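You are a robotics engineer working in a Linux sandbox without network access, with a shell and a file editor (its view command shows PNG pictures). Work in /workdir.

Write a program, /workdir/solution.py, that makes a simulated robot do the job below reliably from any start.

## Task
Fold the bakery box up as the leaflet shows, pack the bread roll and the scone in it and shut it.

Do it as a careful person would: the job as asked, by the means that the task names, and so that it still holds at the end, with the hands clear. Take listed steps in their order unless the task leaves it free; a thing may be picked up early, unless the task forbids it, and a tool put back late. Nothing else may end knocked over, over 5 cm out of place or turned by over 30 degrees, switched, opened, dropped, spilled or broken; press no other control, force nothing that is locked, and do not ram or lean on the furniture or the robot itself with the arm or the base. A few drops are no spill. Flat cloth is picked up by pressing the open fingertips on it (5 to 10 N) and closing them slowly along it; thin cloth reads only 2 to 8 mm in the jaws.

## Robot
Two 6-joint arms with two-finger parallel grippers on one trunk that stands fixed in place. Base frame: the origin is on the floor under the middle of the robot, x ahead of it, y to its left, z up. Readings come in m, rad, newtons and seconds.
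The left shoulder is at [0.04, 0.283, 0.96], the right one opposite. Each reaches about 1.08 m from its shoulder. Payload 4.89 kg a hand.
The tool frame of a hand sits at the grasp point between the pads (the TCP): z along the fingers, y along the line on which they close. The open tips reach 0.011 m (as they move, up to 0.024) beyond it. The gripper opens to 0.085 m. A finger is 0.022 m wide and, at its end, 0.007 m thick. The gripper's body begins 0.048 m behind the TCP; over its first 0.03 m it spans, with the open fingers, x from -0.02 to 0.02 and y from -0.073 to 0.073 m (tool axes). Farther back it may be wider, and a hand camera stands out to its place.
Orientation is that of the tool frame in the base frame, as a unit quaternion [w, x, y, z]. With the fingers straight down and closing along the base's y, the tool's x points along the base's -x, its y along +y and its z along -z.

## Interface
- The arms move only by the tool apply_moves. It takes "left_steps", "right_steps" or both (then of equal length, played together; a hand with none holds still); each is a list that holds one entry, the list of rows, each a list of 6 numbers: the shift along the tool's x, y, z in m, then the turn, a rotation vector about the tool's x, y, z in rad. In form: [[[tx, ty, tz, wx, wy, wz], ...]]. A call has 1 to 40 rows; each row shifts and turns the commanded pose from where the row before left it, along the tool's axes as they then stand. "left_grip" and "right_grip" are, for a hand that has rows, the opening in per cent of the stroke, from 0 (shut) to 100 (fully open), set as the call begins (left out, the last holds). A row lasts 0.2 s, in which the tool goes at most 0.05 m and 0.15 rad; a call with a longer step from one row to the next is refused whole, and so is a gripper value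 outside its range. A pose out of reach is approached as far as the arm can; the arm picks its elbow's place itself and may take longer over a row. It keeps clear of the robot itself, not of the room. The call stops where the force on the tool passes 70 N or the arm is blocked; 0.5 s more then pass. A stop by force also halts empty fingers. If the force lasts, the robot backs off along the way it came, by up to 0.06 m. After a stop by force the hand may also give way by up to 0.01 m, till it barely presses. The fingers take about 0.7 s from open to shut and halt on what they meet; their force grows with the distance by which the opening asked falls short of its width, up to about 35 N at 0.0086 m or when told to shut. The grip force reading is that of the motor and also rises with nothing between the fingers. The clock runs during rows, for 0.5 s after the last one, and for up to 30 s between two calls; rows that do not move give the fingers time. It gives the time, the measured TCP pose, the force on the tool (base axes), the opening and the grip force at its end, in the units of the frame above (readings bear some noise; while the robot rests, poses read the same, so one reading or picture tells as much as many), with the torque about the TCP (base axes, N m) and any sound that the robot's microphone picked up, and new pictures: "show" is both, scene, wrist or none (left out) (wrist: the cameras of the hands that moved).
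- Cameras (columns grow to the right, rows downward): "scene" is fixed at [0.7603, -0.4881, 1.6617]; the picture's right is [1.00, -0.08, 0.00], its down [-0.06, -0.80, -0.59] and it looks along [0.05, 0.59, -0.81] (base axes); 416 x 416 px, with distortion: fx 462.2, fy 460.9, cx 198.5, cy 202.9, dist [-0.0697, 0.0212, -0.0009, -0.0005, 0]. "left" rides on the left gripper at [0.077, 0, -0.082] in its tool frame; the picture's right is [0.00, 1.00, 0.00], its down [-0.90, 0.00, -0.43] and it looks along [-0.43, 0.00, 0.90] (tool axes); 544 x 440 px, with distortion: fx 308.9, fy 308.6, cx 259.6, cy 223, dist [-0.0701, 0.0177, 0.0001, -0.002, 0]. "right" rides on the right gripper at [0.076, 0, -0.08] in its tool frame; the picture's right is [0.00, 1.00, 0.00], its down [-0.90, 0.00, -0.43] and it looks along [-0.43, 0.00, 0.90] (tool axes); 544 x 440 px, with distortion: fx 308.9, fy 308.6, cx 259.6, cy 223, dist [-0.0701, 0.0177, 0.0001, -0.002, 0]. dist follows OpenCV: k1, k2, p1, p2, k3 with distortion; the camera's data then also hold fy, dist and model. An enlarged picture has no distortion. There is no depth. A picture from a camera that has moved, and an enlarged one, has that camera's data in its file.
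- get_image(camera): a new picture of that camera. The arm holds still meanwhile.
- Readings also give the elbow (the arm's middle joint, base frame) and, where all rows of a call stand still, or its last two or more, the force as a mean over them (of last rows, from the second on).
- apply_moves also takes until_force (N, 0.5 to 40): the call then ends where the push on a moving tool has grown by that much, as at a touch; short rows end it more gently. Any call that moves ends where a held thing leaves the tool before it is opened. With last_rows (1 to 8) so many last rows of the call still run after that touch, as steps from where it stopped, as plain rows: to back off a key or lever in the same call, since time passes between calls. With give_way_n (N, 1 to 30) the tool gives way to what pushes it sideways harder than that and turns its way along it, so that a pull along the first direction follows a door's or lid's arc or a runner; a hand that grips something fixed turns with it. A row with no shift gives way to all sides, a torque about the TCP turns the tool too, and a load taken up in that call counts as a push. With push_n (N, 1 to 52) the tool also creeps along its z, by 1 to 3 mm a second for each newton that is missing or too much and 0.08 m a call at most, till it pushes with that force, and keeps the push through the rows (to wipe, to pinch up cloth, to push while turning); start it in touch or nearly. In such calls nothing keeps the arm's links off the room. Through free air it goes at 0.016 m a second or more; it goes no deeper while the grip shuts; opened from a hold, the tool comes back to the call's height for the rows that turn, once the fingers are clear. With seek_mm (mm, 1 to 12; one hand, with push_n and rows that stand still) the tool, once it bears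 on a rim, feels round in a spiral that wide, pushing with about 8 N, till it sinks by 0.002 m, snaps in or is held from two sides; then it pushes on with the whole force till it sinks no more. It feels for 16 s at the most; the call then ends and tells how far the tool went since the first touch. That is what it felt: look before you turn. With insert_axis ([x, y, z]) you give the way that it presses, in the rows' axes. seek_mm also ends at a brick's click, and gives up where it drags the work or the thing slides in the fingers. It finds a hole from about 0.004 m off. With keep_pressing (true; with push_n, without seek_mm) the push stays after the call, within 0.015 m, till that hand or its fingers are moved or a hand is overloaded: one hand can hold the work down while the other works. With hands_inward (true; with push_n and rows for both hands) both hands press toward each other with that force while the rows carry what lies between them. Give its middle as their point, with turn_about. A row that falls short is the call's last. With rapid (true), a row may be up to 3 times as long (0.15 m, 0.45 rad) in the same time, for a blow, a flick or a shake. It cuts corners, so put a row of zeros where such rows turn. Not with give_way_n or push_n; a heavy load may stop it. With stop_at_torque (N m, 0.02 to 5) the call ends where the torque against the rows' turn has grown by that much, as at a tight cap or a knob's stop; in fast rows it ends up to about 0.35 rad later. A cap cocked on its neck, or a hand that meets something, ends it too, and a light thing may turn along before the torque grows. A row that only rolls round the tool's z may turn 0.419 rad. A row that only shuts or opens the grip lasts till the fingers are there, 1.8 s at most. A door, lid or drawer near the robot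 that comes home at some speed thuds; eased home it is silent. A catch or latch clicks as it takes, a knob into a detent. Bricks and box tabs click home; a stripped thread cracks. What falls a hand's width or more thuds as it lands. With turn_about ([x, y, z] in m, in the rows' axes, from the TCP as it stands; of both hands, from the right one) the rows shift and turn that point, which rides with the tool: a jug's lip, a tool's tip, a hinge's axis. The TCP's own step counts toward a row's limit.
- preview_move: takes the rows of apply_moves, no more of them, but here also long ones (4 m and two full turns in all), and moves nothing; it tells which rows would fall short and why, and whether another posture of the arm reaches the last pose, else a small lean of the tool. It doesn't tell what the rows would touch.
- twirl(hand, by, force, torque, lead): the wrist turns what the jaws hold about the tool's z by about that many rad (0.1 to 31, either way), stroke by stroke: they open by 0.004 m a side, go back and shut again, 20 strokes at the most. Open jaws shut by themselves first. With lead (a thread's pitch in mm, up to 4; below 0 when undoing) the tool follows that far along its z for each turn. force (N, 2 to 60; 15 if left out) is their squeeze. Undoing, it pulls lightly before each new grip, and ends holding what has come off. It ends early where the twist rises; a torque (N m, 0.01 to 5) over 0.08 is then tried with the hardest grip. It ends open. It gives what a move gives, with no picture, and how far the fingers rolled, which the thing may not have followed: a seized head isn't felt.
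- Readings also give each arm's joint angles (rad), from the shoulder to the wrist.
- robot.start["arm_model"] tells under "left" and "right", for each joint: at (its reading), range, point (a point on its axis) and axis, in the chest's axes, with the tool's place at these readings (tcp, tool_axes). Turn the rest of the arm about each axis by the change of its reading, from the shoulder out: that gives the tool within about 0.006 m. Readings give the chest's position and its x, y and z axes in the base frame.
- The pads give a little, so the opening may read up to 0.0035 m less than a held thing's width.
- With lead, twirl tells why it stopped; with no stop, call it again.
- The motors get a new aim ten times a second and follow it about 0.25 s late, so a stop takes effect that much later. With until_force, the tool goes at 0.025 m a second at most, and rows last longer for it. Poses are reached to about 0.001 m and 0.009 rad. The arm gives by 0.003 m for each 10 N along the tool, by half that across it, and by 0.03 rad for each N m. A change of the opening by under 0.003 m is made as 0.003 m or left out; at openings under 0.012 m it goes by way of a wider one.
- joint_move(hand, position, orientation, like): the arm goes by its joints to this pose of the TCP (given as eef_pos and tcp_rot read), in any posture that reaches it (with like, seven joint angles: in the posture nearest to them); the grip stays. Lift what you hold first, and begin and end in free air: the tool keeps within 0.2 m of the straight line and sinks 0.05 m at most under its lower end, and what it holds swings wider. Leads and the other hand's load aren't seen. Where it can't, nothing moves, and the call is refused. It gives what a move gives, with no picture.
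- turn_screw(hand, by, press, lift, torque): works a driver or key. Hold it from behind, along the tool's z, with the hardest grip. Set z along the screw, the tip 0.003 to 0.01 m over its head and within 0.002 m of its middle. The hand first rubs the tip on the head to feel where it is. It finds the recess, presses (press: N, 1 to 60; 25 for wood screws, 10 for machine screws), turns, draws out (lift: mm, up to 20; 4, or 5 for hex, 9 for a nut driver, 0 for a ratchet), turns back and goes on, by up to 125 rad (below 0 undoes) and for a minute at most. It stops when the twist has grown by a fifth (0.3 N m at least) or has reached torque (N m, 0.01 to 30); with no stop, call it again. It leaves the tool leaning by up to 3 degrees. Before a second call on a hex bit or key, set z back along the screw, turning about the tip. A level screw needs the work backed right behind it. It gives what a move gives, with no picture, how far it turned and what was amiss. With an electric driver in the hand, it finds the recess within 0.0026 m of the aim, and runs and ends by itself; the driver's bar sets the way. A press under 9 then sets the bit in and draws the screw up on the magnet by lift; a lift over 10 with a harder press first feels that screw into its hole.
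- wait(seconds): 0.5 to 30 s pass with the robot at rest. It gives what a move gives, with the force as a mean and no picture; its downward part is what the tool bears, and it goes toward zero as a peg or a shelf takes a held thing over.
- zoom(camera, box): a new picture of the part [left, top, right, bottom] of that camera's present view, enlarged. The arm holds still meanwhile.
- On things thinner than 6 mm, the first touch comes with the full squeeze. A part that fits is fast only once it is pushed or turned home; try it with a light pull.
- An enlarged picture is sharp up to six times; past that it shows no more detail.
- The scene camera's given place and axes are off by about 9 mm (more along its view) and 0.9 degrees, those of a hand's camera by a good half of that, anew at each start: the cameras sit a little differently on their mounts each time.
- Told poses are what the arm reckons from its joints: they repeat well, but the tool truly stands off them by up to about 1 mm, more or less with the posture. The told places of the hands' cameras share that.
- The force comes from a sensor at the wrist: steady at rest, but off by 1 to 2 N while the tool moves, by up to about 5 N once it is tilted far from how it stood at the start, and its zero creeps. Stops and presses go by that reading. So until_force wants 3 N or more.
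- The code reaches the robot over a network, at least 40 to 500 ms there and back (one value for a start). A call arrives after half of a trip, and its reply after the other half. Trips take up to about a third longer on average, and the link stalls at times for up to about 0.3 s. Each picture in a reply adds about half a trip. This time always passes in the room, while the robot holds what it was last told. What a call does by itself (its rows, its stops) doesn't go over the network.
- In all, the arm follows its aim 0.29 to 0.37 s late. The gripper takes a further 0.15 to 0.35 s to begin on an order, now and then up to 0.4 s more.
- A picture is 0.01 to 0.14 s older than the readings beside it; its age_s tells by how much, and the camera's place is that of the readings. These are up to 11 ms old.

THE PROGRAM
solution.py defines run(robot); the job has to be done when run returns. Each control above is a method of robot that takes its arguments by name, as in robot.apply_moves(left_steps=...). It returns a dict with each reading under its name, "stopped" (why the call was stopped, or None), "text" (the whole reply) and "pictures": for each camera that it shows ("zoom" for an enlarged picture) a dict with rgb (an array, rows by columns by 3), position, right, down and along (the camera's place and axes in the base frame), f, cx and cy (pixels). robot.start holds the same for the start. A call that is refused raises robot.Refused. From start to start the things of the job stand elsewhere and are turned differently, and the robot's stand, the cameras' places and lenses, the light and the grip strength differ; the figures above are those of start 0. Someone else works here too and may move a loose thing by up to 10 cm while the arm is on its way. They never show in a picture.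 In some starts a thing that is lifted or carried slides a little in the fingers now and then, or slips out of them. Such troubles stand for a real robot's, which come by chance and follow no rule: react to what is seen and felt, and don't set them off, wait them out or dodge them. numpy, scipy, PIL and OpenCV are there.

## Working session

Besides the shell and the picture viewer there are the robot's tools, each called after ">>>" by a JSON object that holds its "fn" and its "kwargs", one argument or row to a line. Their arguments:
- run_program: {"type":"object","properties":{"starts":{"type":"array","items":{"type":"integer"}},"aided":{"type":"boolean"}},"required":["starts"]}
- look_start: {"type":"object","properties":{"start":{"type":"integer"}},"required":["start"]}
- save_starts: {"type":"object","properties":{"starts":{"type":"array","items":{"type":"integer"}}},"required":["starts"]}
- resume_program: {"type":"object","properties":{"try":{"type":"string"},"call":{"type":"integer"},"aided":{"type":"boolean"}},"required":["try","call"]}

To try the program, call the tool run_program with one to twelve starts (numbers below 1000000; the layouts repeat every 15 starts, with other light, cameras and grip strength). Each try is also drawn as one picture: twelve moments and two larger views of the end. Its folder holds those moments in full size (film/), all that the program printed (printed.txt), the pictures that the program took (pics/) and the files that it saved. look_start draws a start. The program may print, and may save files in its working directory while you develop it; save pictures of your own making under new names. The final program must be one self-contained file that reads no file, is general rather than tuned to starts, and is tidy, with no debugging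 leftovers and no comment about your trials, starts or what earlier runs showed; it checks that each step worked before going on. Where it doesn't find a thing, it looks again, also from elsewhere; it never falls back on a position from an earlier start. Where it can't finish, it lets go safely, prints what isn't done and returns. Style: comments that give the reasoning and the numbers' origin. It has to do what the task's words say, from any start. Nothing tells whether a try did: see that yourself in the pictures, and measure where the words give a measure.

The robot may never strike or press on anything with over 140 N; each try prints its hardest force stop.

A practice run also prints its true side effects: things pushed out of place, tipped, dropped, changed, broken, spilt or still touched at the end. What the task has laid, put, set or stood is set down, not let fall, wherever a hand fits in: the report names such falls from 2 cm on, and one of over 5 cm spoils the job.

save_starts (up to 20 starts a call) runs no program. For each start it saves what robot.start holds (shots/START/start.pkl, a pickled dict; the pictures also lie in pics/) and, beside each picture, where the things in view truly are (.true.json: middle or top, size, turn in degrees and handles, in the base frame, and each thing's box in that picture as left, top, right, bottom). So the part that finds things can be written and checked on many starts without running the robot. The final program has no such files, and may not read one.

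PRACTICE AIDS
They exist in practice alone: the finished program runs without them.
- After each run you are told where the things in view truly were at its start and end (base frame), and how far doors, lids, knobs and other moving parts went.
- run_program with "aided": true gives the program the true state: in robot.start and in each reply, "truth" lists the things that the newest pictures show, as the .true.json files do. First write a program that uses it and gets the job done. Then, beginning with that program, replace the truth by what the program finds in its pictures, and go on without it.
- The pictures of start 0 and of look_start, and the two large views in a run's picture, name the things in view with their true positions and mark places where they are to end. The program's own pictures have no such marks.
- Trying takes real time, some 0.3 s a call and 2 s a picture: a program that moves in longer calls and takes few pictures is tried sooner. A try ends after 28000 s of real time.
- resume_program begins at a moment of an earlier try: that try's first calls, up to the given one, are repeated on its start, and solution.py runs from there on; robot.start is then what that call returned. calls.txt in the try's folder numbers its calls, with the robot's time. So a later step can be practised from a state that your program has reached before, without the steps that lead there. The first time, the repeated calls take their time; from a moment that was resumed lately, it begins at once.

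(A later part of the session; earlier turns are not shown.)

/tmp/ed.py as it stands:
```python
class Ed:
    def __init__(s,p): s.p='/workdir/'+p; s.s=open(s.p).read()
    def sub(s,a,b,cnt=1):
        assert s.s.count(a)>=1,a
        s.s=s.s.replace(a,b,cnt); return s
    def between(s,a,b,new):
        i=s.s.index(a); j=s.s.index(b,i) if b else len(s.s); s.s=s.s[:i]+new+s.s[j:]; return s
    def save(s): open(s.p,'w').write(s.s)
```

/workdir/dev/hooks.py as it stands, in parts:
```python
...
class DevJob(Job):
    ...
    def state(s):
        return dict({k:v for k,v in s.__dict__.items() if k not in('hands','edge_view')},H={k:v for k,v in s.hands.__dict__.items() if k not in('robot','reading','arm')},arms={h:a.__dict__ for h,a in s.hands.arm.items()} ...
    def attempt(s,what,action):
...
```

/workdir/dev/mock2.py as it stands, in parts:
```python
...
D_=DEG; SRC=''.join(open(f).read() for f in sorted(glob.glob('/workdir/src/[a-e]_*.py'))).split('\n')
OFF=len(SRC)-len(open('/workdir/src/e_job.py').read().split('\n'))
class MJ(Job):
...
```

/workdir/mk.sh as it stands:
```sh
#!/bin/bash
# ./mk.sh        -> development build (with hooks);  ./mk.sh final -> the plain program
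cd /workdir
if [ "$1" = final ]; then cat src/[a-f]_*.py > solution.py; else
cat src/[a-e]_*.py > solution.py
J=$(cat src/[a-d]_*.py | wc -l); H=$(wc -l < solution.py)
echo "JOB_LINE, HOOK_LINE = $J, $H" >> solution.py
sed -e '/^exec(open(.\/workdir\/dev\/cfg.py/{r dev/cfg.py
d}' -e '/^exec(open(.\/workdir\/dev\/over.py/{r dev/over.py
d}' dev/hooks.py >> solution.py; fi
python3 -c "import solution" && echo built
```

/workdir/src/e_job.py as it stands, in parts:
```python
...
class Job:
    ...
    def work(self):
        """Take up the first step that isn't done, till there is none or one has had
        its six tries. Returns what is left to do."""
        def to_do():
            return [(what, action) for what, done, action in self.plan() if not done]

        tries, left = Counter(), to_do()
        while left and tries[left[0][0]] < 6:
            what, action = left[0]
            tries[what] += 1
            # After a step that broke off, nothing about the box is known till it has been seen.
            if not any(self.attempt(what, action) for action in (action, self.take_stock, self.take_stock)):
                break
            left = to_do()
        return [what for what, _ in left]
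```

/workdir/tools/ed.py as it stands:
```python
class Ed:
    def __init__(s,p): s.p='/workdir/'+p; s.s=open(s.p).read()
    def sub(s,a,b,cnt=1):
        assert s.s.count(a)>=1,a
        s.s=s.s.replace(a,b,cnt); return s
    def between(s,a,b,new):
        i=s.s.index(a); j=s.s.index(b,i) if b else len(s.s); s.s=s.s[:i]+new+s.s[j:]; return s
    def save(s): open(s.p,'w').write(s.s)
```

```bash
cd /workdir && cat src/a_geometry.py | head -60; grep -n "def read_box" -A60 src/c_vision.py
```

```text
"""Fold the bakery box, pack the bread roll and the scone in it and shut it.

Lengths are in mm and angles in degrees. The box frame has its origin on the
table under the middle of the box's floor, X to the box's right, Y toward the
lid and Z up. A hand is LEFT or RIGHT, which is also the sign of X on its side,
so that one routine serves both sides.

Flat card can't be pinched off a table, so the blank is drawn to the table's
front edge, where a finger gets under it. A crease keeps only about 0.6 of the
angle at which it is held, so each panel is bent well past square and held
there for some seconds before the next one is started.
"""
from collections import Counter
from functools import partial

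import cv2
import numpy as np
from scipy.optimize import least_squares
from scipy.spatial.distance import cdist
from scipy.spatial.transform import Rotation

LEFT, RIGHT = -1, 1
NAME = {LEFT: 'left', RIGHT: 'right'}
DEG = np.pi / 180
X, Y, Z = np.eye(3)


class Trouble(Exception):
    """The job can't go on; the text says why."""


# ---------------------------------------------------------------- rigid motions

def unit(v):
    return np.asarray(v, float) / np.linalg.norm(v)


def pose(p=(0, 0, 0), R=np.eye(3)):
    T = np.eye(4)
    T[:3, :3], T[:3, 3] = R, p
    return T


def rot(axis, angle):
    return cv2.Rodrigues(unit(axis) * angle * DEG)[0]


def hinge(point, axis, angle):
    R = rot(axis, angle)
    return pose(point - R @ point, R)


def flat_pose(x, y, z, yaw):
    return pose((x, y, z), rot(Z, yaw))


def yaw_of(T):
    return np.arctan2(T[1, 0], T[0, 0]) / DEG


250:def read_box(view, box, angles, moved, fixed):
251-    """The box's pose and crease angles, from a view and what they are expected to be, and the
252-    share of the contour that is then borne out. The creases in `moved` may stand at any angle,
253-    those in `fixed` at no other, and the rest within some degrees."""
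254-    expected, angles = angles, dict(angles)
255-    free = [name for name in PANELS if name in angles and name not in fixed]
256-
257-    def model(x):
258-        return box @ flat_pose(x[0], x[1], 0, x[2]), {**angles, **{
259-            name: angles[name] + turn for name, turn in zip(free, x[3:])}}
260-
261-    for _ in range(2):
262-        for name in [name for name in free if name in moved]:
263-            angles[name] = max(np.r_[angles[name], -30:120:2.5], key=lambda angle: support(
264-                view, box, {**angles, name: angle}) - min(abs(angle - expected[name]), 30) / 15)
265-        box, angles = fit([view], model, np.array([5, 5, 2] + [3] * len(free)))
266-    return box, angles, borne_out(view, box, angles)
267-
268-
269-def find_edge(view, centre):
270-    """The table's edge that faces the robot, near `centre` on its top, as a
271-    pose with X along it to the right and Y into the table; None if too little
272-    of it shows. The camera has to be over the table, lest it see the apron."""
273-    grid = level_grid(centre, 450, 3)
274-    pixels = view.project(grid)
275-    seen = cv2.erode(sample(view.seen, pixels), np.ones((7, 7))) > 0.99
276-    card = sample(view.is_card(), pixels)
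277-    slope = np.stack(np.gradient(cv2.GaussianBlur(-card, (0, 0), 1))[::-1], -1)
278-    steep = seen & (np.linalg.norm(slope, axis=2) > 0.2)
279-    points, wood, slope = (grid[steep] - centre)[:, :2], (grid[card < -0.5] - centre)[:, :2], slope[steep]
280-    best, bounds = (0, 0, 0), np.arange(-450, 60, 6)
281-    for angle in np.arange(-75, 75):  # each step onto wood votes for the lines through it
282-        normal = rot(Z, angle)[:2, 0]
283-        votes = np.histogram(points @ normal, bounds, weights=slope @ normal)[0]
284-        # The blank's far side is such a step too, but it has wood in the 12 to 90 mm before it.
285-        before = np.convolve(np.histogram(wood @ normal, bounds)[0], np.arange(16) > 2)[:len(votes)]
286-        votes[before > 300] = 0
287-        best = max(best, (votes.max(), angle, bounds[votes.argmax()] + 3))
288-    if best[0] < 10:  # a full step gives a vote to each cell, so this is an edge of 30 mm
289-        return None
290-    edge = pose(centre, rot(Z, best[1] - 90)) @ pose(best[2] * Y)
291-    along = np.arange(-450, 450, 4.0)
292-    for span in (8, 3):
293-        line = carry(edge, along[:, None] * X)
294-        pixels = view.project(line)
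295-        across = view.project(line + edge[:3, 1]) - pixels
296-        scale = np.linalg.norm(across, axis=1)
297-        offsets, found = find_steps(view, pixels, across / scale[:, None], span)
298-        if found.sum() < 30:
299-            return None
300-        offsets = (offsets / scale)[found]
301-        line_fit = least_squares(lambda p: p[0] + p[1] * along[found] / 300 - offsets, [0, 0], loss='cauchy')
302-        edge = edge @ flat_pose(0, line_fit.x[0], 0, line_fit.x[1] / 300 / DEG)
303-    return edge if np.sum(np.abs(line_fit.fun) < 1.5) >= 30 else None
304-
305-
306-def table_ends(views, edge):
307-    """How far the wood is seen to reach to the left and right along the edge."""
308-    along = np.arange(-1200, 1200, 10.0)
309-    strip = carry(edge, np.stack(np.broadcast_arrays(along[:, None], np.arange(20, 200, 10.0), 0), -1))
310-    wood = np.max([(sample(view.is_card(), view.project(strip)) < -0.5).mean(1) for view in views], 0)
```

>>> {"fn": "resume_program", "kwargs": {
  "try": "058_start166",
  "call": 420,
  "aided": true
}}

```text
start 166: the program ran to its end; ended at 1226 s after 46 calls; force stops 0; side effects: none; picture: runs/065_start166/film.png
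truly, at the start (base frame, m): bakery box middle [0.695, 0.02, 0.741], turned -72.0 degrees; bread roll middle [0.788, -0.329, 0.768], turned 14.0 degrees; bakery box inside top [0.698, 0.021, 0.742], turned -72.0 degrees; scone middle [0.881, -0.305, 0.768], turned 14.0 degrees; bakery box left wall top middle [0.651, 0.15, 0.741], turned to -0.0 degrees (shut 90.0, open 0.0); bakery box left inner wall middle [0.642, 0.177, 0.741], turned to -0.0 degrees (shut 90.0, open 0.0); bakery box left outer wall middle [0.661, 0.122, 0.741], turned to -0.0 degrees (shut 90.0, open 0.0); bakery box left front ear middle [0.591, 0.091, 0.741], turned to -0.0 degrees (shut 90.0, open 0.0); bakery box left back ear middle [0.735, 0.139, 0.741], turned to 0.0 degrees (shut 90.0, open 0.0); bakery box front wall middle [0.621, -0.005, 0.741], turned to 0.0 degrees (shut 90.0, open 0.0); bakery box back wall middle [0.769, 0.044, 0.741], turned to -0.0 degrees (shut 90.0, open 0.0); bakery box left lid wing middle [0.814, 0.157, 0.741], turned to 0.0 degrees (shut 90.0, open 0.0); bakery box lid middle [0.842, 0.068, 0.741], turned to -0.0 degrees (shut 90.0, open 0.0); bakery box right front ear middle [0.654, -0.1, 0.741], turned to -0.0 degrees (shut 90.0, open 0.0); bakery box right outer wall middle [0.729, -0.083, 0.741], turned to -0.0 degrees (shut 90.0, open 0.0); bakery box right back ear middle [0.799, -0.052, 0.741], turned to 0.0 degrees (shut 90.0, open 0.0)
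truly, at the end (base frame, m): bakery box middle [0.617, 0.021, 0.741], turned -92.0 degrees; bakery box inside top [0.621, 0.02, 0.742], turned -92.0 degrees; scone middle [0.629, 0.002, 0.76], turned 29.0 degrees; bakery box right wall top middle [0.614, -0.058, 0.795], turned to 91.3 degrees (shut 90.0, open 0.0); bakery box left wall top middle [0.62, 0.099, 0.795], turned to 88.2 degrees (shut 90.0, open 0.0); bakery box left front ear middle [0.591, 0.1, 0.767], turned to 89.4 degrees (shut 90.0, open 0.0); bakery box right front ear middle [0.585, -0.057, 0.767], turned to 89.4 degrees (shut 90.0, open 0.0); bakery box right outer wall middle [0.614, -0.06, 0.768], turned to 89.5 degrees (shut 90.0, open 0.0); bakery box left outer wall middle [0.621, 0.102, 0.768], turned to 89.5 degrees (shut 90.0, open 0.0); bakery box right inner wall middle [0.614, -0.055, 0.769], turned to 87.9 degrees (shut 90.0, open 0.0); bakery box right lid wing middle [0.614, -0.05, 0.773], turned to 95.2 degrees (shut 90.0, open 0.0); bakery box left lid wing middle [0.62, 0.093, 0.773], turned to 89.7 degrees (shut 90.0, open 0.0); bakery box left inner wall middle [0.62, 0.096, 0.769], turned to 91.0 degrees (shut 90.0, open 0.0); bakery box right back ear middle [0.642, -0.059, 0.766], turned to 89.5 degrees (shut 90.0, open 0.0); bakery box left back ear middle [0.649, 0.098, 0.766], turned to 89.5 degrees (shut 90.0, open 0.0); cooling board middle [0.834, -0.317, 0.745], turned -76.0 degrees
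truly, parts that move: bakery box left wall top turns from 90 (shut) to 0 (open) degrees: -0 at the start, -0 to 101.9 on the way, 88.2 at the end; bakery box left inner wall turns from 90 (shut) to 0 (open) degrees: -0 at the start, -0 to 105.3 on the way, 91 at the end; bakery box left outer wall turns from 90 (shut) to 0 (open) degrees: -0 at the start, -0 to 90.5 on the way, 89.5 at the end; bakery box left front ear turns from 90 (shut) to 0 (open) degrees: -0 at the start, -17 to 155.7 on the way, 89.4 at the end; bakery box left back ear turns from 90 (shut) to 0 (open) degrees: 0 at the start, -22.6 to 146 on the way, 89.5 at the end; bakery box front wall turns from 90 (shut) to 0 (open) degrees: 0 at the start, 0 to 145.3 on the way, 89.2 at the end; bakery box back wall turns from 90 (shut) to 0 (open) degrees: -0 at the start, -0.4 to 147.1 on the way, 91.2 at the end; bakery box left lid wing turns from 90 (shut) to 0 (open) degrees: 0 at the start, 0 to 152.7 on the way, 89.7 at the end
resumed True
ALL DONE t=1226 B91 F89 flap88 lid91 lw90 rw95
```

```bash
cd /workdir && cut -c1-210 runs/065_start166/trace.txt | sed -n '18,48p'
```

```text
411 1128 PIC look_at_box:49>look:44>picture:34 | B89 F91 flap46 lid-5 lw90 rw95 ~ro ~rfe ~F ~lfe
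  # locate True q0.91 err (-0.7 4.7 0.0 y0.7) lid-2/-5 flap43/46
412 1138  attempt:824>shut:765>tuck:742 R[20 128 215] F[-1.4 -0.4 0.0] w46.5/0.1 | B89 F91 flap46 lid-5 lw90 rw95 ~rfe ~F ~lfe ~lo (0.7 -4.7 0.0 y-0.7) cpu5
413 1142  shut:765>tuck:743>hold_rim:683 L[-110 -21 85] F[-0.6 0.5 0.2] w30.5/0.1 | B89 F91 flap46 lid-5 lw90 rw95 ~ri ~ro ~rfe ~rbe
414 1144  shut:765>tuck:743>hold_rim:684 L[-85 -21 59] F[-0.9 0.3 0.2] w30.5/0.0 | B89 F91 flap46 lid-5 lw90 rw95 ~ri ~ro ~rfe ~rbe
415 1146  shut:765>tuck:743>hold_rim:685 L[-85 -21 54] F[-1.6 -1.1 14.1] w30.8/4.5 | B89 F91 flap46 lid-5 lw90 rw95 ~ri ~ro ~rfe ~rbe (0.7 -3.7 0.0 y-0.7) 638 56 760; 636 3 762;
416 1147  attempt:824>shut:765>tuck:744 L[-85 -21 54] F[-0.5 -1.1 16.2] w30.8/2.3 R[19 127 132] F[-1.1 -0.1 0.2] w46.5/0.1 | B89 F91 flap46 lid-5 lw90 rw95 ~rt ~ri ~ro ~rfe 638 56 760; 635 3 760;
417 1149  attempt:824>shut:765>tuck:750 L[-85 -21 54] F[-0.6 -0.9 15.6] w30.8/2.6 R[20 85 135] F[-0.9 -0.0 -0.2] w46.5/0.1 | B90 F91 flap46 lw90 rw95 ~ri ~ro ~rfe ~rbe
418 1151  attempt:824>shut:765>tuck:750 L[-85 -21 54] F[-0.6 -1.1 15.7] w30.8/1.7 R[20 65 134] F[-1.5 0.4 -0.5] w46.5/0.0 | B90 F91 flap47 lid12 lw90 rw95 ~ri ~ro ~rfe ~rbe
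419 1152  attempt:824>shut:765>tuck:750 L[-85 -21 54] F[-0.5 -1.4 15.9] w30.8/2.2 R[20 45 132] F[-1.0 0.7 0.1] w45.9/0.1 | B91 F91 flap47 lid22 lw90 rw95 ~ri ~ro ~rfe ~rbe
420 1154  attempt:824>shut:765>tuck:750 L[-85 -21 54] F[-0.6 -0.9 16.0] w30.8/1.8 R[20 27 129] F[-1.3 0.5 0.4] w45.9/0.0 | B91 F91 flap47 lid32 lw90 rw95 ~ri ~ro ~rfe ~rbe
421 1155  attempt:824>shut:765>tuck:750 L[-85 -21 54] F[-0.7 -1.2 15.8] w30.5/2.0 R[20 10 127] F[-0.7 0.8 0.4] w45.9/0.0 | B91 F91 flap47 lid41 lw90 rw95 ~ri ~ro ~rfe ~rbe
422 1157  attempt:824>shut:765>tuck:750 L[-85 -21 54] F[-0.9 -0.9 15.8] w30.5/1.4 R[20 -22 118] F[-1.3 0.6 0.6] w46.5/0.1 | B91 F91 flap54 lid45 lw90 rw95 ~ri ~ro ~rfe ~rbe
423 1160  attempt:824>shut:765>tuck:750 L[-85 -21 54] F[-0.6 -0.8 15.9] w30.5/2.1 R[20 -21 68] F[-2.4 -2.0 1.1] w46.8/1.0 | B91 F91 flap116 lid69 lw90 rw95 ~ro ~rfe ~rbe ~B
424 1163  attempt:824>shut:765>tuck:755 L[-85 -20 53] F[-1.7 1.7 2.6] w28.8/0.0 R[20 -38 65] F[-1.1 -0.3 1.4] w45.6/0.1 | B91 F90 flap99 lid78 lw90 rw95 ~ri ~ro ~rbe ~B (1.7 -3.7 0.0 y-0.7) 639 55 760; 635 3 76
425 1165  attempt:824>shut:765>tuck:755 L[-85 -19 53] F[-1.1 -1.0 18.7] w29.7/1.7 R[20 -36 64] F[-1.5 1.0 1.5] w45.6/0.7 | B91 F90 flap99 lid80 lw90 rw95 ~ri ~ro ~rbe ~B
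426 1167  shut:765>tuck:756>leave_rim:695 L[-107 -21 101] F[-0.4 0.7 -0.3] w28.8/0.0 | B91 F90 flap98 lid80 lw90 rw95 ~rbe ~lfe ~li ~lbe
427 1169  <genexpr>:846>attempt:824>shut:766 R[20 -44 55] F[-1.0 0.6 2.6] w45.6/0.3 | B91 F89 flap90 lid89 lw90 rw95 ~lfe ~li ~lo ~lbe (1.7 -9.7 0.0 y-1.7) 634 55 760; 629 2 760;
428 1170  <genexpr>:846>attempt:824>shut:768 R[20 -44 54] F[-0.8 -0.2 3.6] w45.6/0.6 | B91 F89 flap88 lid91 lw90 rw95 ~lfe ~li ~lo ~lbe
429 1183 wait <genexpr>:846>attempt:824>shut:769 R[20 -44 54] F[-0.8 -0.1 3.5] w45.6/0.2 | B91 F89 flap88 lid91 lw90 rw95 ~lfe ~li ~lo ~lbe
430 1186  <genexpr>:846>attempt:824>shut:771 R[20 -44 92] F[-1.2 0.1 -0.4] w45.6/0.1 | B91 F89 flap88 lid91 lw90 rw95 ~ro ~rbe ~B ~lbe
431 1187  check:146>look_at_box:47>park:57 L[-107 -20 197] F[-0.7 1.0 -0.2] w28.8/0.1 | B91 F89 flap88 lid91 lw90 rw95 ~lfe ~li ~lo ~lbe
432 1191  check:146>look_at_box:47>park:57 L[-340 -88 239] F[1.1 0.3 0.1] w85.1/0.0 | B91 F89 flap88 lid91 lw90 rw95 ~lfe ~li ~lo ~lbe
433 1193  check:146>look_at_box:49>look:42 R[20 -44 197] F[-1.1 -0.1 -0.1] w45.6/0.1 | B91 F89 flap88 lid91 lw90 rw95 ~lfe ~li ~lo ~lbe
434 1197  check:146>look_at_box:49>look:42 R[0 43 231] F[-1.1 -0.0 -0.4] w85.1/0.0 | B91 F89 flap88 lid91 lw90 rw95 ~flap ~rfe ~F ~lfe
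435 1199  check:146>look_at_box:49>look:43 R[0 43 231] F[-1.1 -0.0 -0.2] w85.1/0.1 | B91 F89 flap88 lid91 lw90 rw95 ~flap ~rfe ~F ~lfe
436 1199 PIC look_at_box:49>look:44>picture:34 | B91 F89 flap88 lid91 lw90 rw95 ~flap ~rfe ~F ~lfe
  # locate True q0.97 err (-0.3 -2.0 0.0 y0.2) flap71/88
437 1210  check:152>look_at_box:49>look:42 R[47 -25 260] F[-1.8 -0.5 -0.2] w85.1/0.0 | B91 F89 flap88 lid91 lw90 rw95 ~lfe ~li ~lo ~lbe (0.3 2.0 0.0 y-0.2) cpu9
438 1214  check:152>look_at_box:49>look:43 R[47 -26 261] F[-1.8 -0.2 -0.4] w85.1/0.1 | B91 F89 flap88 lid91 lw90 rw95 ~lfe ~li ~lo ~lbe
439 1214 PIC look_at_box:49>look:44>picture:34 | B91 F89 flap88 lid91 lw90 rw95 ~lfe ~li ~lo ~lbe
```

```bash
cd /workdir && cat > dev/cfg.py <<'E'
LAST=99
def cut_strokes(J,S):
    go=J.hands.go; cuts=[6,11]
    def g(hand,*path,**k):
        if len(path)==14 and k.get('carrying') and cuts:
            go(hand,*path[:cuts.pop(0)],**k); return False
        return go(hand,*path,**k)
    J.hands.go=g
RESUMES={976:('058/166',cut_strokes)}
E
sed -i "s/k not in('robot','reading','arm')/k not in('robot','reading','arm','go')/" dev/hooks.py && ./mk.sh
```

```text
built
```

>>> {"fn": "resume_program", "kwargs": {
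  "try": "058_start166",
  "call": 420,
  "aided": true
}}

```text
start 166: the program ran to its end; ended at 1543 s after 150 calls; force stops 0; side effects: none; picture: runs/066_start166/film.png
truly, at the start (base frame, m): bakery box middle [0.695, 0.02, 0.741], turned -72.0 degrees; bread roll middle [0.788, -0.329, 0.768], turned 14.0 degrees; bakery box inside top [0.698, 0.021, 0.742], turned -72.0 degrees; scone middle [0.881, -0.305, 0.768], turned 14.0 degrees; bakery box left wall top middle [0.651, 0.15, 0.741], turned to -0.0 degrees (shut 90.0, open 0.0); bakery box left inner wall middle [0.642, 0.177, 0.741], turned to -0.0 degrees (shut 90.0, open 0.0); bakery box left outer wall middle [0.661, 0.122, 0.741], turned to -0.0 degrees (shut 90.0, open 0.0); bakery box left front ear middle [0.591, 0.091, 0.741], turned to -0.0 degrees (shut 90.0, open 0.0); bakery box left back ear middle [0.735, 0.139, 0.741], turned to 0.0 degrees (shut 90.0, open 0.0); bakery box front wall middle [0.621, -0.005, 0.741], turned to 0.0 degrees (shut 90.0, open 0.0); bakery box back wall middle [0.769, 0.044, 0.741], turned to -0.0 degrees (shut 90.0, open 0.0); bakery box left lid wing middle [0.814, 0.157, 0.741], turned to 0.0 degrees (shut 90.0, open 0.0); bakery box lid middle [0.842, 0.068, 0.741], turned to -0.0 degrees (shut 90.0, open 0.0); bakery box right front ear middle [0.654, -0.1, 0.741], turned to -0.0 degrees (shut 90.0, open 0.0); bakery box right outer wall middle [0.729, -0.083, 0.741], turned to -0.0 degrees (shut 90.0, open 0.0); bakery box right back ear middle [0.799, -0.052, 0.741], turned to 0.0 degrees (shut 90.0, open 0.0)
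truly, at the end (base frame, m): bakery box middle [0.617, 0.018, 0.741], turned -92.0 degrees; scone middle [0.63, 0.002, 0.76], turned 28.0 degrees; bakery box left wall top middle [0.619, 0.097, 0.795], turned to 88.4 degrees (shut 90.0, open 0.0); bakery box right wall top middle [0.614, -0.061, 0.795], turned to 91.3 degrees (shut 90.0, open 0.0); bakery box left outer wall middle [0.619, 0.099, 0.768], turned to 89.5 degrees (shut 90.0, open 0.0); bakery box right outer wall middle [0.614, -0.063, 0.768], turned to 89.5 degrees (shut 90.0, open 0.0); bakery box left lid wing middle [0.618, 0.091, 0.773], turned to 89.7 degrees (shut 90.0, open 0.0); bakery box left inner wall middle [0.619, 0.094, 0.769], turned to 90.8 degrees (shut 90.0, open 0.0); bakery box right lid wing middle [0.614, -0.053, 0.773], turned to 95.1 degrees (shut 90.0, open 0.0); cooling board middle [0.834, -0.317, 0.745], turned -76.0 degrees; bakery box lid middle [0.617, 0.018, 0.793], turned to 91.1 degrees (shut 90.0, open 0.0); bakery box front wall middle [0.565, 0.02, 0.768], turned to 89.2 degrees (shut 90.0, open 0.0); bakery box back wall middle [0.667, 0.016, 0.768], turned to 91.3 degrees (shut 90.0, open 0.0)
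truly, parts that move: bakery box left wall top turns from 90 (shut) to 0 (open) degrees: -0 at the start, -0 to 88.4 on the way, 88.4 at the end; bakery box left inner wall turns from 90 (shut) to 0 (open) degrees: -0 at the start, -0 to 91.1 on the way, 90.8 at the end; bakery box left outer wall turns from 90 (shut) to 0 (open) degrees: -0 at the start, -0 to 90.4 on the way, 89.5 at the end; bakery box left front ear turns from 90 (shut) to 0 (open) degrees: -0 at the start, -0 to -0 on the way, -0 at the end; bakery box left back ear turns from 90 (shut) to 0 (open) degrees: 0 at the start, 0 to 0 on the way, 0 at the end; bakery box front wall turns from 90 (shut) to 0 (open) degrees: 0 at the start, 0 to 90.6 on the way, 89.2 at the end; bakery box back wall turns from 90 (shut) to 0 (open) degrees: -0 at the start, -0 to 91.4 on the way, 91.3 at the end; bakery box left lid wing turns from 90 (shut) to 0 (open) degrees: 0 at the start, 0 to 89.7 on the way, 89.7 at the end
resumed True
Trouble at "shut the lid": the box slips
look: shut the lid call 423 B90 F90 flap46 lid-4 lw89 rw96 | true B89 F91 flap46 lid-4 lw90 rw95
again: shut the lid call 429 B90 F90 flap46 lid-4 lw89 rw96 | true B89 F91 flap46 lid-4 lw90 rw95
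Trouble at "shut the lid": the box slips
look: shut the lid call 447 B90 F90 flap46 lid-4 lw89 rw96 | true B90 F90 flap59 lid14 lw90 rw95
again: shut the lid call 456 B90 F90 flap60 lid16 lw89 rw94 | true B90 F90 flap59 lid14 lw90 rw95
Trouble at "shut the lid": the box slips
look: shut the lid call 469 B90 F90 flap60 lid16 lw89 rw94 | true B90 F90 flap59 lid14 lw90 rw95
again: shut the lid call 475 B90 F90 flap62 lid15 lw89 rw95 | true B90 F90 flap59 lid14 lw90 rw95
Trouble at "shut the lid": the box slips
look: shut the lid call 493 B90 F90 flap62 lid15 lw89 rw95 | true B90 F90 flap61 lid23 lw90 rw95
again: shut the lid call 499 B90 F90 flap64 lid24 lw90 rw95 | true B90 F90 flap61 lid23 lw90 rw95
ALL DONE t=1543 B91 F89 flap88 lid91 lw90 rw95
```

```bash
cd /workdir && grep -n -B3 -A7 'STOP' runs/066_start166/trace.txt | sed -e 's/ ~[a-zA-Z]*//g' -e 's/attempt:[0-9]*>//' | cut -c1-290 | head -70
```

```text
22-414 1144  shut:765>tuck:743>hold_rim:684 L[-85 -21 58] F[-0.7 0.3 0.5] w30.5/0.1 | B89 F91 flap46 lid-5 lw90 rw95
23-415 1146  shut:765>tuck:743>hold_rim:685 L[-84 -21 53] F[-0.8 -3.3 17.3] w30.8/2.7 | B89 F91 flap46 lid-5 lw90 rw95
24-416 1148  shut:765>tuck:744 L[-84 -21 54] F[-0.9 -1.6 16.7] w30.5/2.2 R[20 127 132] F[-1.2 -0.0 0.2] w46.5/0.1 | B89 F91 flap46 lid-5 lw90 rw95
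25:417 1149  shut:765>tuck:750 R[20 119 132] F[-1.3 0.3 0.3] w46.5/0.0 | B89 F91 flap46 lid-4 lw90 rw95 (2.8 -1.1 0.0 y-0.7) 636 56 762; 634 3 762; STOP stopped in row 2 (left hand): the held thing left the tool; the commanded pose is now the measured one
26-418 1151  <genexpr>:846>retreat:814 L[-85 -20 55] F[-0.6 0.5 0.2] w42.3/0.0 | B89 F91 flap46 lid-4 lw90 rw95 636 56 760; 634 3 760;
27-419 1153  <genexpr>:846>retreat:816 L[-104 -20 102] F[-0.2 1.3 -0.8] w42.3/0.1 | B89 F91 flap46 lid-4 lw90 rw95
28-420 1155  <genexpr>:846>retreat:817 L[-104 -20 195] F[-0.4 1.0 -0.4] w42.3/0.0 | B89 F91 flap46 lid-4 lw90 rw95
29-421 1157  <genexpr>:846>retreat:814 R[20 119 134] F[-1.0 0.1 0.2] w58.5/0.0 | B89 F91 flap46 lid-4 lw90 rw95
30-422 1159  <genexpr>:846>retreat:816 R[20 119 184] F[-0.8 -0.1 -0.3] w58.5/0.0 | B89 F91 flap46 lid-4 lw90 rw95
31-423 1160  <genexpr>:846>retreat:817 R[20 119 195] F[-1.4 -0.2 -0.3] w58.5/0.0 | B89 F91 flap46 lid-4 lw90 rw95
32-== done 14 call 423 box (622.2 22.8 740.0 y-90.3) B90 F90 flap46 lid-4 lw89 rw96
--
79-460 1280  shut:765>tuck:743>hold_rim:685 L[-85 -20 53] F[-0.6 -3.5 16.8] w31.1/3.2 | B90 F90 flap59 lid14 lw90 rw95
80-461 1281  shut:765>tuck:744 L[-85 -20 53] F[-0.7 -3.1 17.2] w30.8/3.0 R[20 128 132] F[-1.6 -0.2 -0.1] w45.9/0.2 | B90 F90 flap59 lid14 lw90 rw95
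81-462 1283  shut:765>tuck:750 L[-85 -20 53] F[-0.6 -3.1 17.2] w30.8/3.4 R[21 86 134] F[-1.3 0.3 0.2] w45.9/0.0 | B90 F90 flap59 lid14 lw90 rw95 (1.2 2.3 0.0 y-0.5)
82:463 1285  shut:765>tuck:750 R[20 66 133] F[-1.5 0.6 -0.3] w45.9/0.2 | B90 F90 flap59 lid14 lw90 rw95 (2.2 1.3 0.0 y-0.5) 636 56 760; 635 3 761; STOP stopped in row 3 (left hand): the held thing left the tool; the commanded pose is now the measured one
83-464 1288  <genexpr>:846>retreat:814 R[20 66 135] F[-1.6 0.8 -0.2] w58.0/0.0 | B90 F90 flap59 lid16 lw90 rw95 636 56 760; 635 3 760;
84-465 1290  <genexpr>:846>retreat:816 R[20 66 186] F[-1.8 -0.0 -0.2] w58.0/0.0 | B90 F90 flap59 lid14 lw90 rw95
85-466 1291  <genexpr>:846>retreat:817 R[20 66 196] F[-1.3 0.3 -1.1] w58.0/0.0 | B90 F90 flap59 lid14 lw90 rw95
86-467 1293  <genexpr>:846>retreat:814 L[-86 -19 55] F[-1.0 0.5 0.8] w41.7/0.1 | B90 F90 flap59 lid14 lw90 rw95 636 56 760; 634 3 760;
87-468 1295  <genexpr>:846>retreat:816 L[-103 -19 101] F[-0.3 0.7 0.4] w41.7/0.0 | B90 F90 flap59 lid14 lw90 rw95
88-469 1297  <genexpr>:846>retreat:817 L[-104 -19 194] F[-0.2 0.7 0.0] w41.7/0.1 | B90 F90 flap59 lid14 lw90 rw95
89-== done 14 call 469 box (619.8 21.2 740.0 y-90.5) B90 F90 flap60 lid16 lw89 rw94
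```

```bash
cd /workdir && python3 - <<'E'
import sys; sys.path.insert(0,'/workdir/tools')
from ed import Ed
e=Ed('src/e_job.py')
e.sub("its six tries","its ten tries").sub("tries[left[0][0]] < 6","tries[left[0][0]] < 10").save()
E
printf 'LAST=99\nRESUMES={976:("058/166",None)}\n' > dev/cfg.py && ./mk.sh
```

```text
built
```

>>> {"fn": "run_program", "kwargs": {
  "starts": [180,182,184,185,187,189,190,193,194,166,128,152],
  "aided": true
}}

```text
start 180: the program ran to its end; ended at 1002 s after 419 calls; force stops 0; side effects: none; picture: runs/067_start180/film.png
truly, at the start (base frame, m): bakery box middle [0.77, 0.078, 0.741], turned -53.0 degrees; bread roll middle [1.024, -0.138, 0.768], turned 108.0 degrees; bakery box inside top [0.773, 0.08, 0.742], turned -53.0 degrees; scone middle [0.994, -0.047, 0.768], turned 108.0 degrees; bakery box right front ear middle [0.77, -0.048, 0.741], turned to -0.0 degrees (shut 90.0, open 0.0); bakery box left inner wall middle [0.67, 0.21, 0.741], turned to -0.0 degrees (shut 90.0, open 0.0); bakery box left front ear middle [0.648, 0.112, 0.741], turned to -0.0 degrees (shut 90.0, open 0.0); bakery box left wall top middle [0.687, 0.187, 0.741], turned to -0.0 degrees (shut 90.0, open 0.0); bakery box left outer wall middle [0.705, 0.164, 0.741], turned to -0.0 degrees (shut 90.0, open 0.0); bakery box front wall middle [0.708, 0.031, 0.741], turned to 0.0 degrees (shut 90.0, open 0.0); bakery box right inner wall middle [0.87, -0.054, 0.741], turned to -0.0 degrees (shut 90.0, open 0.0); bakery box right wall top middle [0.853, -0.032, 0.741], turned to -0.0 degrees (shut 90.0, open 0.0); bakery box right outer wall middle [0.835, -0.008, 0.741], turned to -0.0 degrees (shut 90.0, open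 0.0); bakery box left back ear middle [0.77, 0.204, 0.741], turned to 0.0 degrees (shut 90.0, open 0.0)
truly, at the end (base frame, m): bakery box left wall top middle [0.612, 0.18, 0.795], turned to 90.0 degrees (shut 90.0, open 0.0); bakery box left outer wall middle [0.611, 0.182, 0.768], turned to 89.5 degrees (shut 90.0, open 0.0); bakery box right front ear middle [0.654, 0.025, 0.767], turned to 89.4 degrees (shut 90.0, open 0.0); bakery box right wall top middle [0.68, 0.038, 0.795], turned to 88.3 degrees (shut 90.0, open 0.0); bakery box left inner wall middle [0.614, 0.177, 0.769], turned to 89.3 degrees (shut 90.0, open 0.0); bakery box left lid wing middle [0.615, 0.173, 0.773], turned to 94.1 degrees (shut 90.0, open 0.0); bakery box right outer wall middle [0.681, 0.036, 0.768], turned to 89.5 degrees (shut 90.0, open 0.0); bakery box right lid wing middle [0.676, 0.044, 0.773], turned to 92.9 degrees (shut 90.0, open 0.0); bakery box right inner wall middle [0.679, 0.04, 0.769], turned to 90.9 degrees (shut 90.0, open 0.0); bakery box front wall middle [0.6, 0.087, 0.768], turned to 89.1 degrees (shut 90.0, open 0.0); bakery box tuck flap middle [0.602, 0.088, 0.767], turned to 88.6 degrees (shut 90.0, open 0.0); bakery box lid middle [0.646, 0.109, 0.793], turned to 91.0 degrees (shut 90.0, open 0.0); bakery box back wall middle [0.692, 0.131, 0.768], turned to 91.3 degrees (shut 90.0, open 0.0)
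truly, parts that move: bakery box right front ear turns from 90 (shut) to 0 (open) degrees: -0 at the start, -13.9 to 148.8 on the way, 89.4 at the end; bakery box left inner wall turns from 90 (shut) to 0 (open) degrees: -0 at the start, -0.2 to 105.8 on the way, 89.3 at the end; bakery box left front ear turns from 90 (shut) to 0 (open) degrees: -0 at the start, -13.9 to 154.5 on the way, 89.4 at the end; bakery box left wall top turns from 90 (shut) to 0 (open) degrees: -0 at the start, -0.2 to 97.6 on the way, 90 at the end; bakery box left outer wall turns from 90 (shut) to 0 (open) degrees: -0 at the start, -0 to 90.3 on the way, 89.5 at the end; bakery box front wall turns from 90 (shut) to 0 (open) degrees: 0 at the start, -0.1 to 144.6 on the way, 89.1 at the end; bakery box right inner wall turns from 90 (shut) to 0 (open) degrees: -0 at the start, -0 to 105.1 on the way, 90.9 at the end; bakery box right wall top turns from 90 (shut) to 0 (open) degrees: -0 at the start, -0 to 104 on the way, 88.3 at the end
ALL DONE t=1002 B91 F89 flap89 lid91 lw94 rw93

start 182: the program ran to its end; ended at 980 s after 424 calls; force stops 0; side effects: none; picture: runs/067_start182/film.png
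truly, at the start (base frame, m): bakery box middle [0.682, -0.011, 0.741], turned -67.0 degrees; bread roll middle [0.763, -0.317, 0.768], turned -79.0 degrees; bakery box inside top [0.686, -0.009, 0.742], turned -67.0 degrees; scone middle [0.782, -0.411, 0.768], turned -79.0 degrees; cooling board middle [0.772, -0.364, 0.745], turned -169.0 degrees; bakery box left inner wall middle [0.618, 0.143, 0.741], turned to -0.0 degrees (shut 90.0, open 0.0); bakery box left front ear middle [0.573, 0.053, 0.741], turned to -0.0 degrees (shut 90.0, open 0.0); bakery box left wall top middle [0.629, 0.116, 0.741], turned to -0.0 degrees (shut 90.0, open 0.0); bakery box left outer wall middle [0.64, 0.089, 0.741], turned to -0.0 degrees (shut 90.0, open 0.0); bakery box left back ear middle [0.714, 0.112, 0.741], turned to 0.0 degrees (shut 90.0, open 0.0); bakery box front wall middle [0.61, -0.04, 0.741], turned to 0.0 degrees (shut 90.0, open 0.0); bakery box back wall middle [0.754, 0.019, 0.741], turned to -0.0 degrees (shut 90.0, open 0.0); bakery box left lid wing middle [0.791, 0.135, 0.741], turned to 0.0 degrees (shut 90.0, open 0.0); bakery box right front ear middle [0.65, -0.133, 0.741], turned to -0.0 degrees (shut 90.0, open 0.0); bakery box right inner wall middle [0.745, -0.164, 0.741], turned to -0.0 degrees (shut 90.0, open 0.0); bakery box lid middle [0.825, 0.049, 0.741], turned to -0.0 degrees (shut 90.0, open 0.0)
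truly, at the end (base frame, m): bakery box middle [0.618, -0.047, 0.741], turned -87.0 degrees; bread roll middle [0.631, -0.016, 0.76], turned -69.0 degrees; bakery box inside top [0.622, -0.047, 0.742], turned -87.0 degrees; scone middle [0.64, -0.071, 0.76], turned -58.0 degrees; bakery box left wall top middle [0.614, 0.031, 0.795], turned to 90.0 degrees (shut 90.0, open 0.0); bakery box right wall top middle [0.622, -0.126, 0.795], turned to 91.0 degrees (shut 90.0, open 0.0); cooling board middle [0.772, -0.364, 0.745], turned -169.0 degrees; bakery box left front ear middle [0.584, 0.03, 0.767], turned to 89.4 degrees (shut 90.0, open 0.0); bakery box left outer wall middle [0.614, 0.034, 0.768], turned to 89.5 degrees (shut 90.0, open 0.0); bakery box right outer wall middle [0.622, -0.128, 0.768], turned to 89.5 degrees (shut 90.0, open 0.0); bakery box left inner wall middle [0.614, 0.029, 0.769], turned to 89.2 degrees (shut 90.0, open 0.0); bakery box left lid wing middle [0.613, 0.024, 0.773], turned to 93.4 degrees (shut 90.0, open 0.0); bakery box right inner wall middle [0.622, -0.123, 0.769], turned to 88.3 degrees (shut 90.0, open 0.0); bakery box right lid wing middle [0.621, -0.118, 0.773], turned to 93.9 degrees (shut 90.0, open 0.0); bakery box lid middle [0.618, -0.047, 0.793], turned to 91.0 degrees (shut 90.0, open 0.0); bakery box front wall middle [0.567, -0.05, 0.768], turned to 89.1 degrees (shut 90.0, open 0.0)
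truly, parts that move: bakery box left inner wall turns from 90 (shut) to 0 (open) degrees: -0 at the start, -0.2 to 106.1 on the way, 89.2 at the end; bakery box left front ear turns from 90 (shut) to 0 (open) degrees: -0 at the start, -18.6 to 155.2 on the way, 89.4 at the end; bakery box left wall top turns from 90 (shut) to 0 (open) degrees: -0 at the start, -0.1 to 102.7 on the way, 90 at the end; bakery box left outer wall turns from 90 (shut) to 0 (open) degrees: -0 at the start, -0 to 90.4 on the way, 89.5 at the end; bakery box left back ear turns from 90 (shut) to 0 (open) degrees: 0 at the start, -23 to 148.6 on the way, 89.5 at the end; bakery box front wall turns from 90 (shut) to 0 (open) degrees: 0 at the start, -0.7 to 145.8 on the way, 89.1 at the end; bakery box back wall turns from 90 (shut) to 0 (open) degrees: -0 at the start, -0.5 to 147.3 on the way, 91.4 at the end; bakery box left lid wing turns from 90 (shut) to 0 (open) degrees: 0 at the start, 0 to 159 on the way, 93.4 at the end
ALL DONE t=980 B91 F89 flap88 lid91 lw93 rw94

start 184: the program ran to its end; ended at 1075 s after 418 calls; force stops 0; side effects: none; picture: runs/067_start184/film.png
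truly, at the start (base frame, m): bakery box middle [0.765, 0.135, 0.741], turned -48.0 degrees; bread roll middle [1.013, -0.089, 0.768], turned 114.0 degrees; bakery box inside top [0.768, 0.137, 0.742], turned -48.0 degrees; scone middle [0.974, -0.001, 0.77], turned 114.0 degrees; bakery box left inner wall middle [0.653, 0.257, 0.741], turned to 0.0 degrees (shut 90.0, open 0.0); bakery box left lid wing middle [0.818, 0.308, 0.741], turned to -0.0 degrees (shut 90.0, open 0.0); bakery box left back ear middle [0.754, 0.26, 0.741], turned to 0.0 degrees (shut 90.0, open 0.0); bakery box left wall top middle [0.672, 0.236, 0.741], turned to 0.0 degrees (shut 90.0, open 0.0); bakery box left outer wall middle [0.692, 0.215, 0.741], turned to -0.0 degrees (shut 90.0, open 0.0); bakery box leaflet middle [1.017, 0.504, 0.873], turned -42.0 degrees; bakery box lid middle [0.879, 0.239, 0.741], turned to 0.0 degrees (shut 90.0, open 0.0); bakery box left front ear middle [0.641, 0.158, 0.741], turned to -0.0 degrees (shut 90.0, open 0.0); bakery box back wall middle [0.822, 0.187, 0.741], turned to 0.1 degrees (shut 90.0, open 0.0); bakery box tuck flap middle [0.934, 0.288, 0.741], turned to -0.0 degrees (shut 90.0, open 0.0); bakery box right front ear middle [0.776, 0.009, 0.741], turned to -0.0 degrees (shut 90.0, open 0.0); bakery box front wall middle [0.707, 0.082, 0.741], turned to -0.0 degrees (shut 90.0, open 0.0)
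truly, at the end (base frame, m): bakery box left wall top middle [0.579, 0.286, 0.795], turned to 91.5 degrees (shut 90.0, open 0.0); bakery box right wall top middle [0.645, 0.143, 0.795], turned to 89.3 degrees (shut 90.0, open 0.0); bakery box right front ear middle [0.619, 0.131, 0.767], turned to 89.4 degrees (shut 90.0, open 0.0); bakery box left outer wall middle [0.578, 0.288, 0.768], turned to 89.5 degrees (shut 90.0, open 0.0); bakery box left lid wing middle [0.581, 0.28, 0.773], turned to 89.8 degrees (shut 90.0, open 0.0); bakery box left inner wall middle [0.58, 0.284, 0.769], turned to 87.7 degrees (shut 90.0, open 0.0); bakery box right outer wall middle [0.646, 0.141, 0.768], turned to 89.5 degrees (shut 90.0, open 0.0); bakery box right lid wing middle [0.641, 0.151, 0.773], turned to 95.9 degrees (shut 90.0, open 0.0); bakery box right inner wall middle [0.644, 0.146, 0.769], turned to 90.0 degrees (shut 90.0, open 0.0); bakery box front wall middle [0.566, 0.193, 0.768], turned to 89.1 degrees (shut 90.0, open 0.0); bakery box tuck flap middle [0.567, 0.194, 0.767], turned to 88.8 degrees (shut 90.0, open 0.0); bakery box lid middle [0.612, 0.215, 0.793], turned to 90.7 degrees (shut 90.0, open 0.0); bakery box back wall middle [0.658, 0.236, 0.768], turned to 91.4 degrees (shut 90.0, open 0.0)
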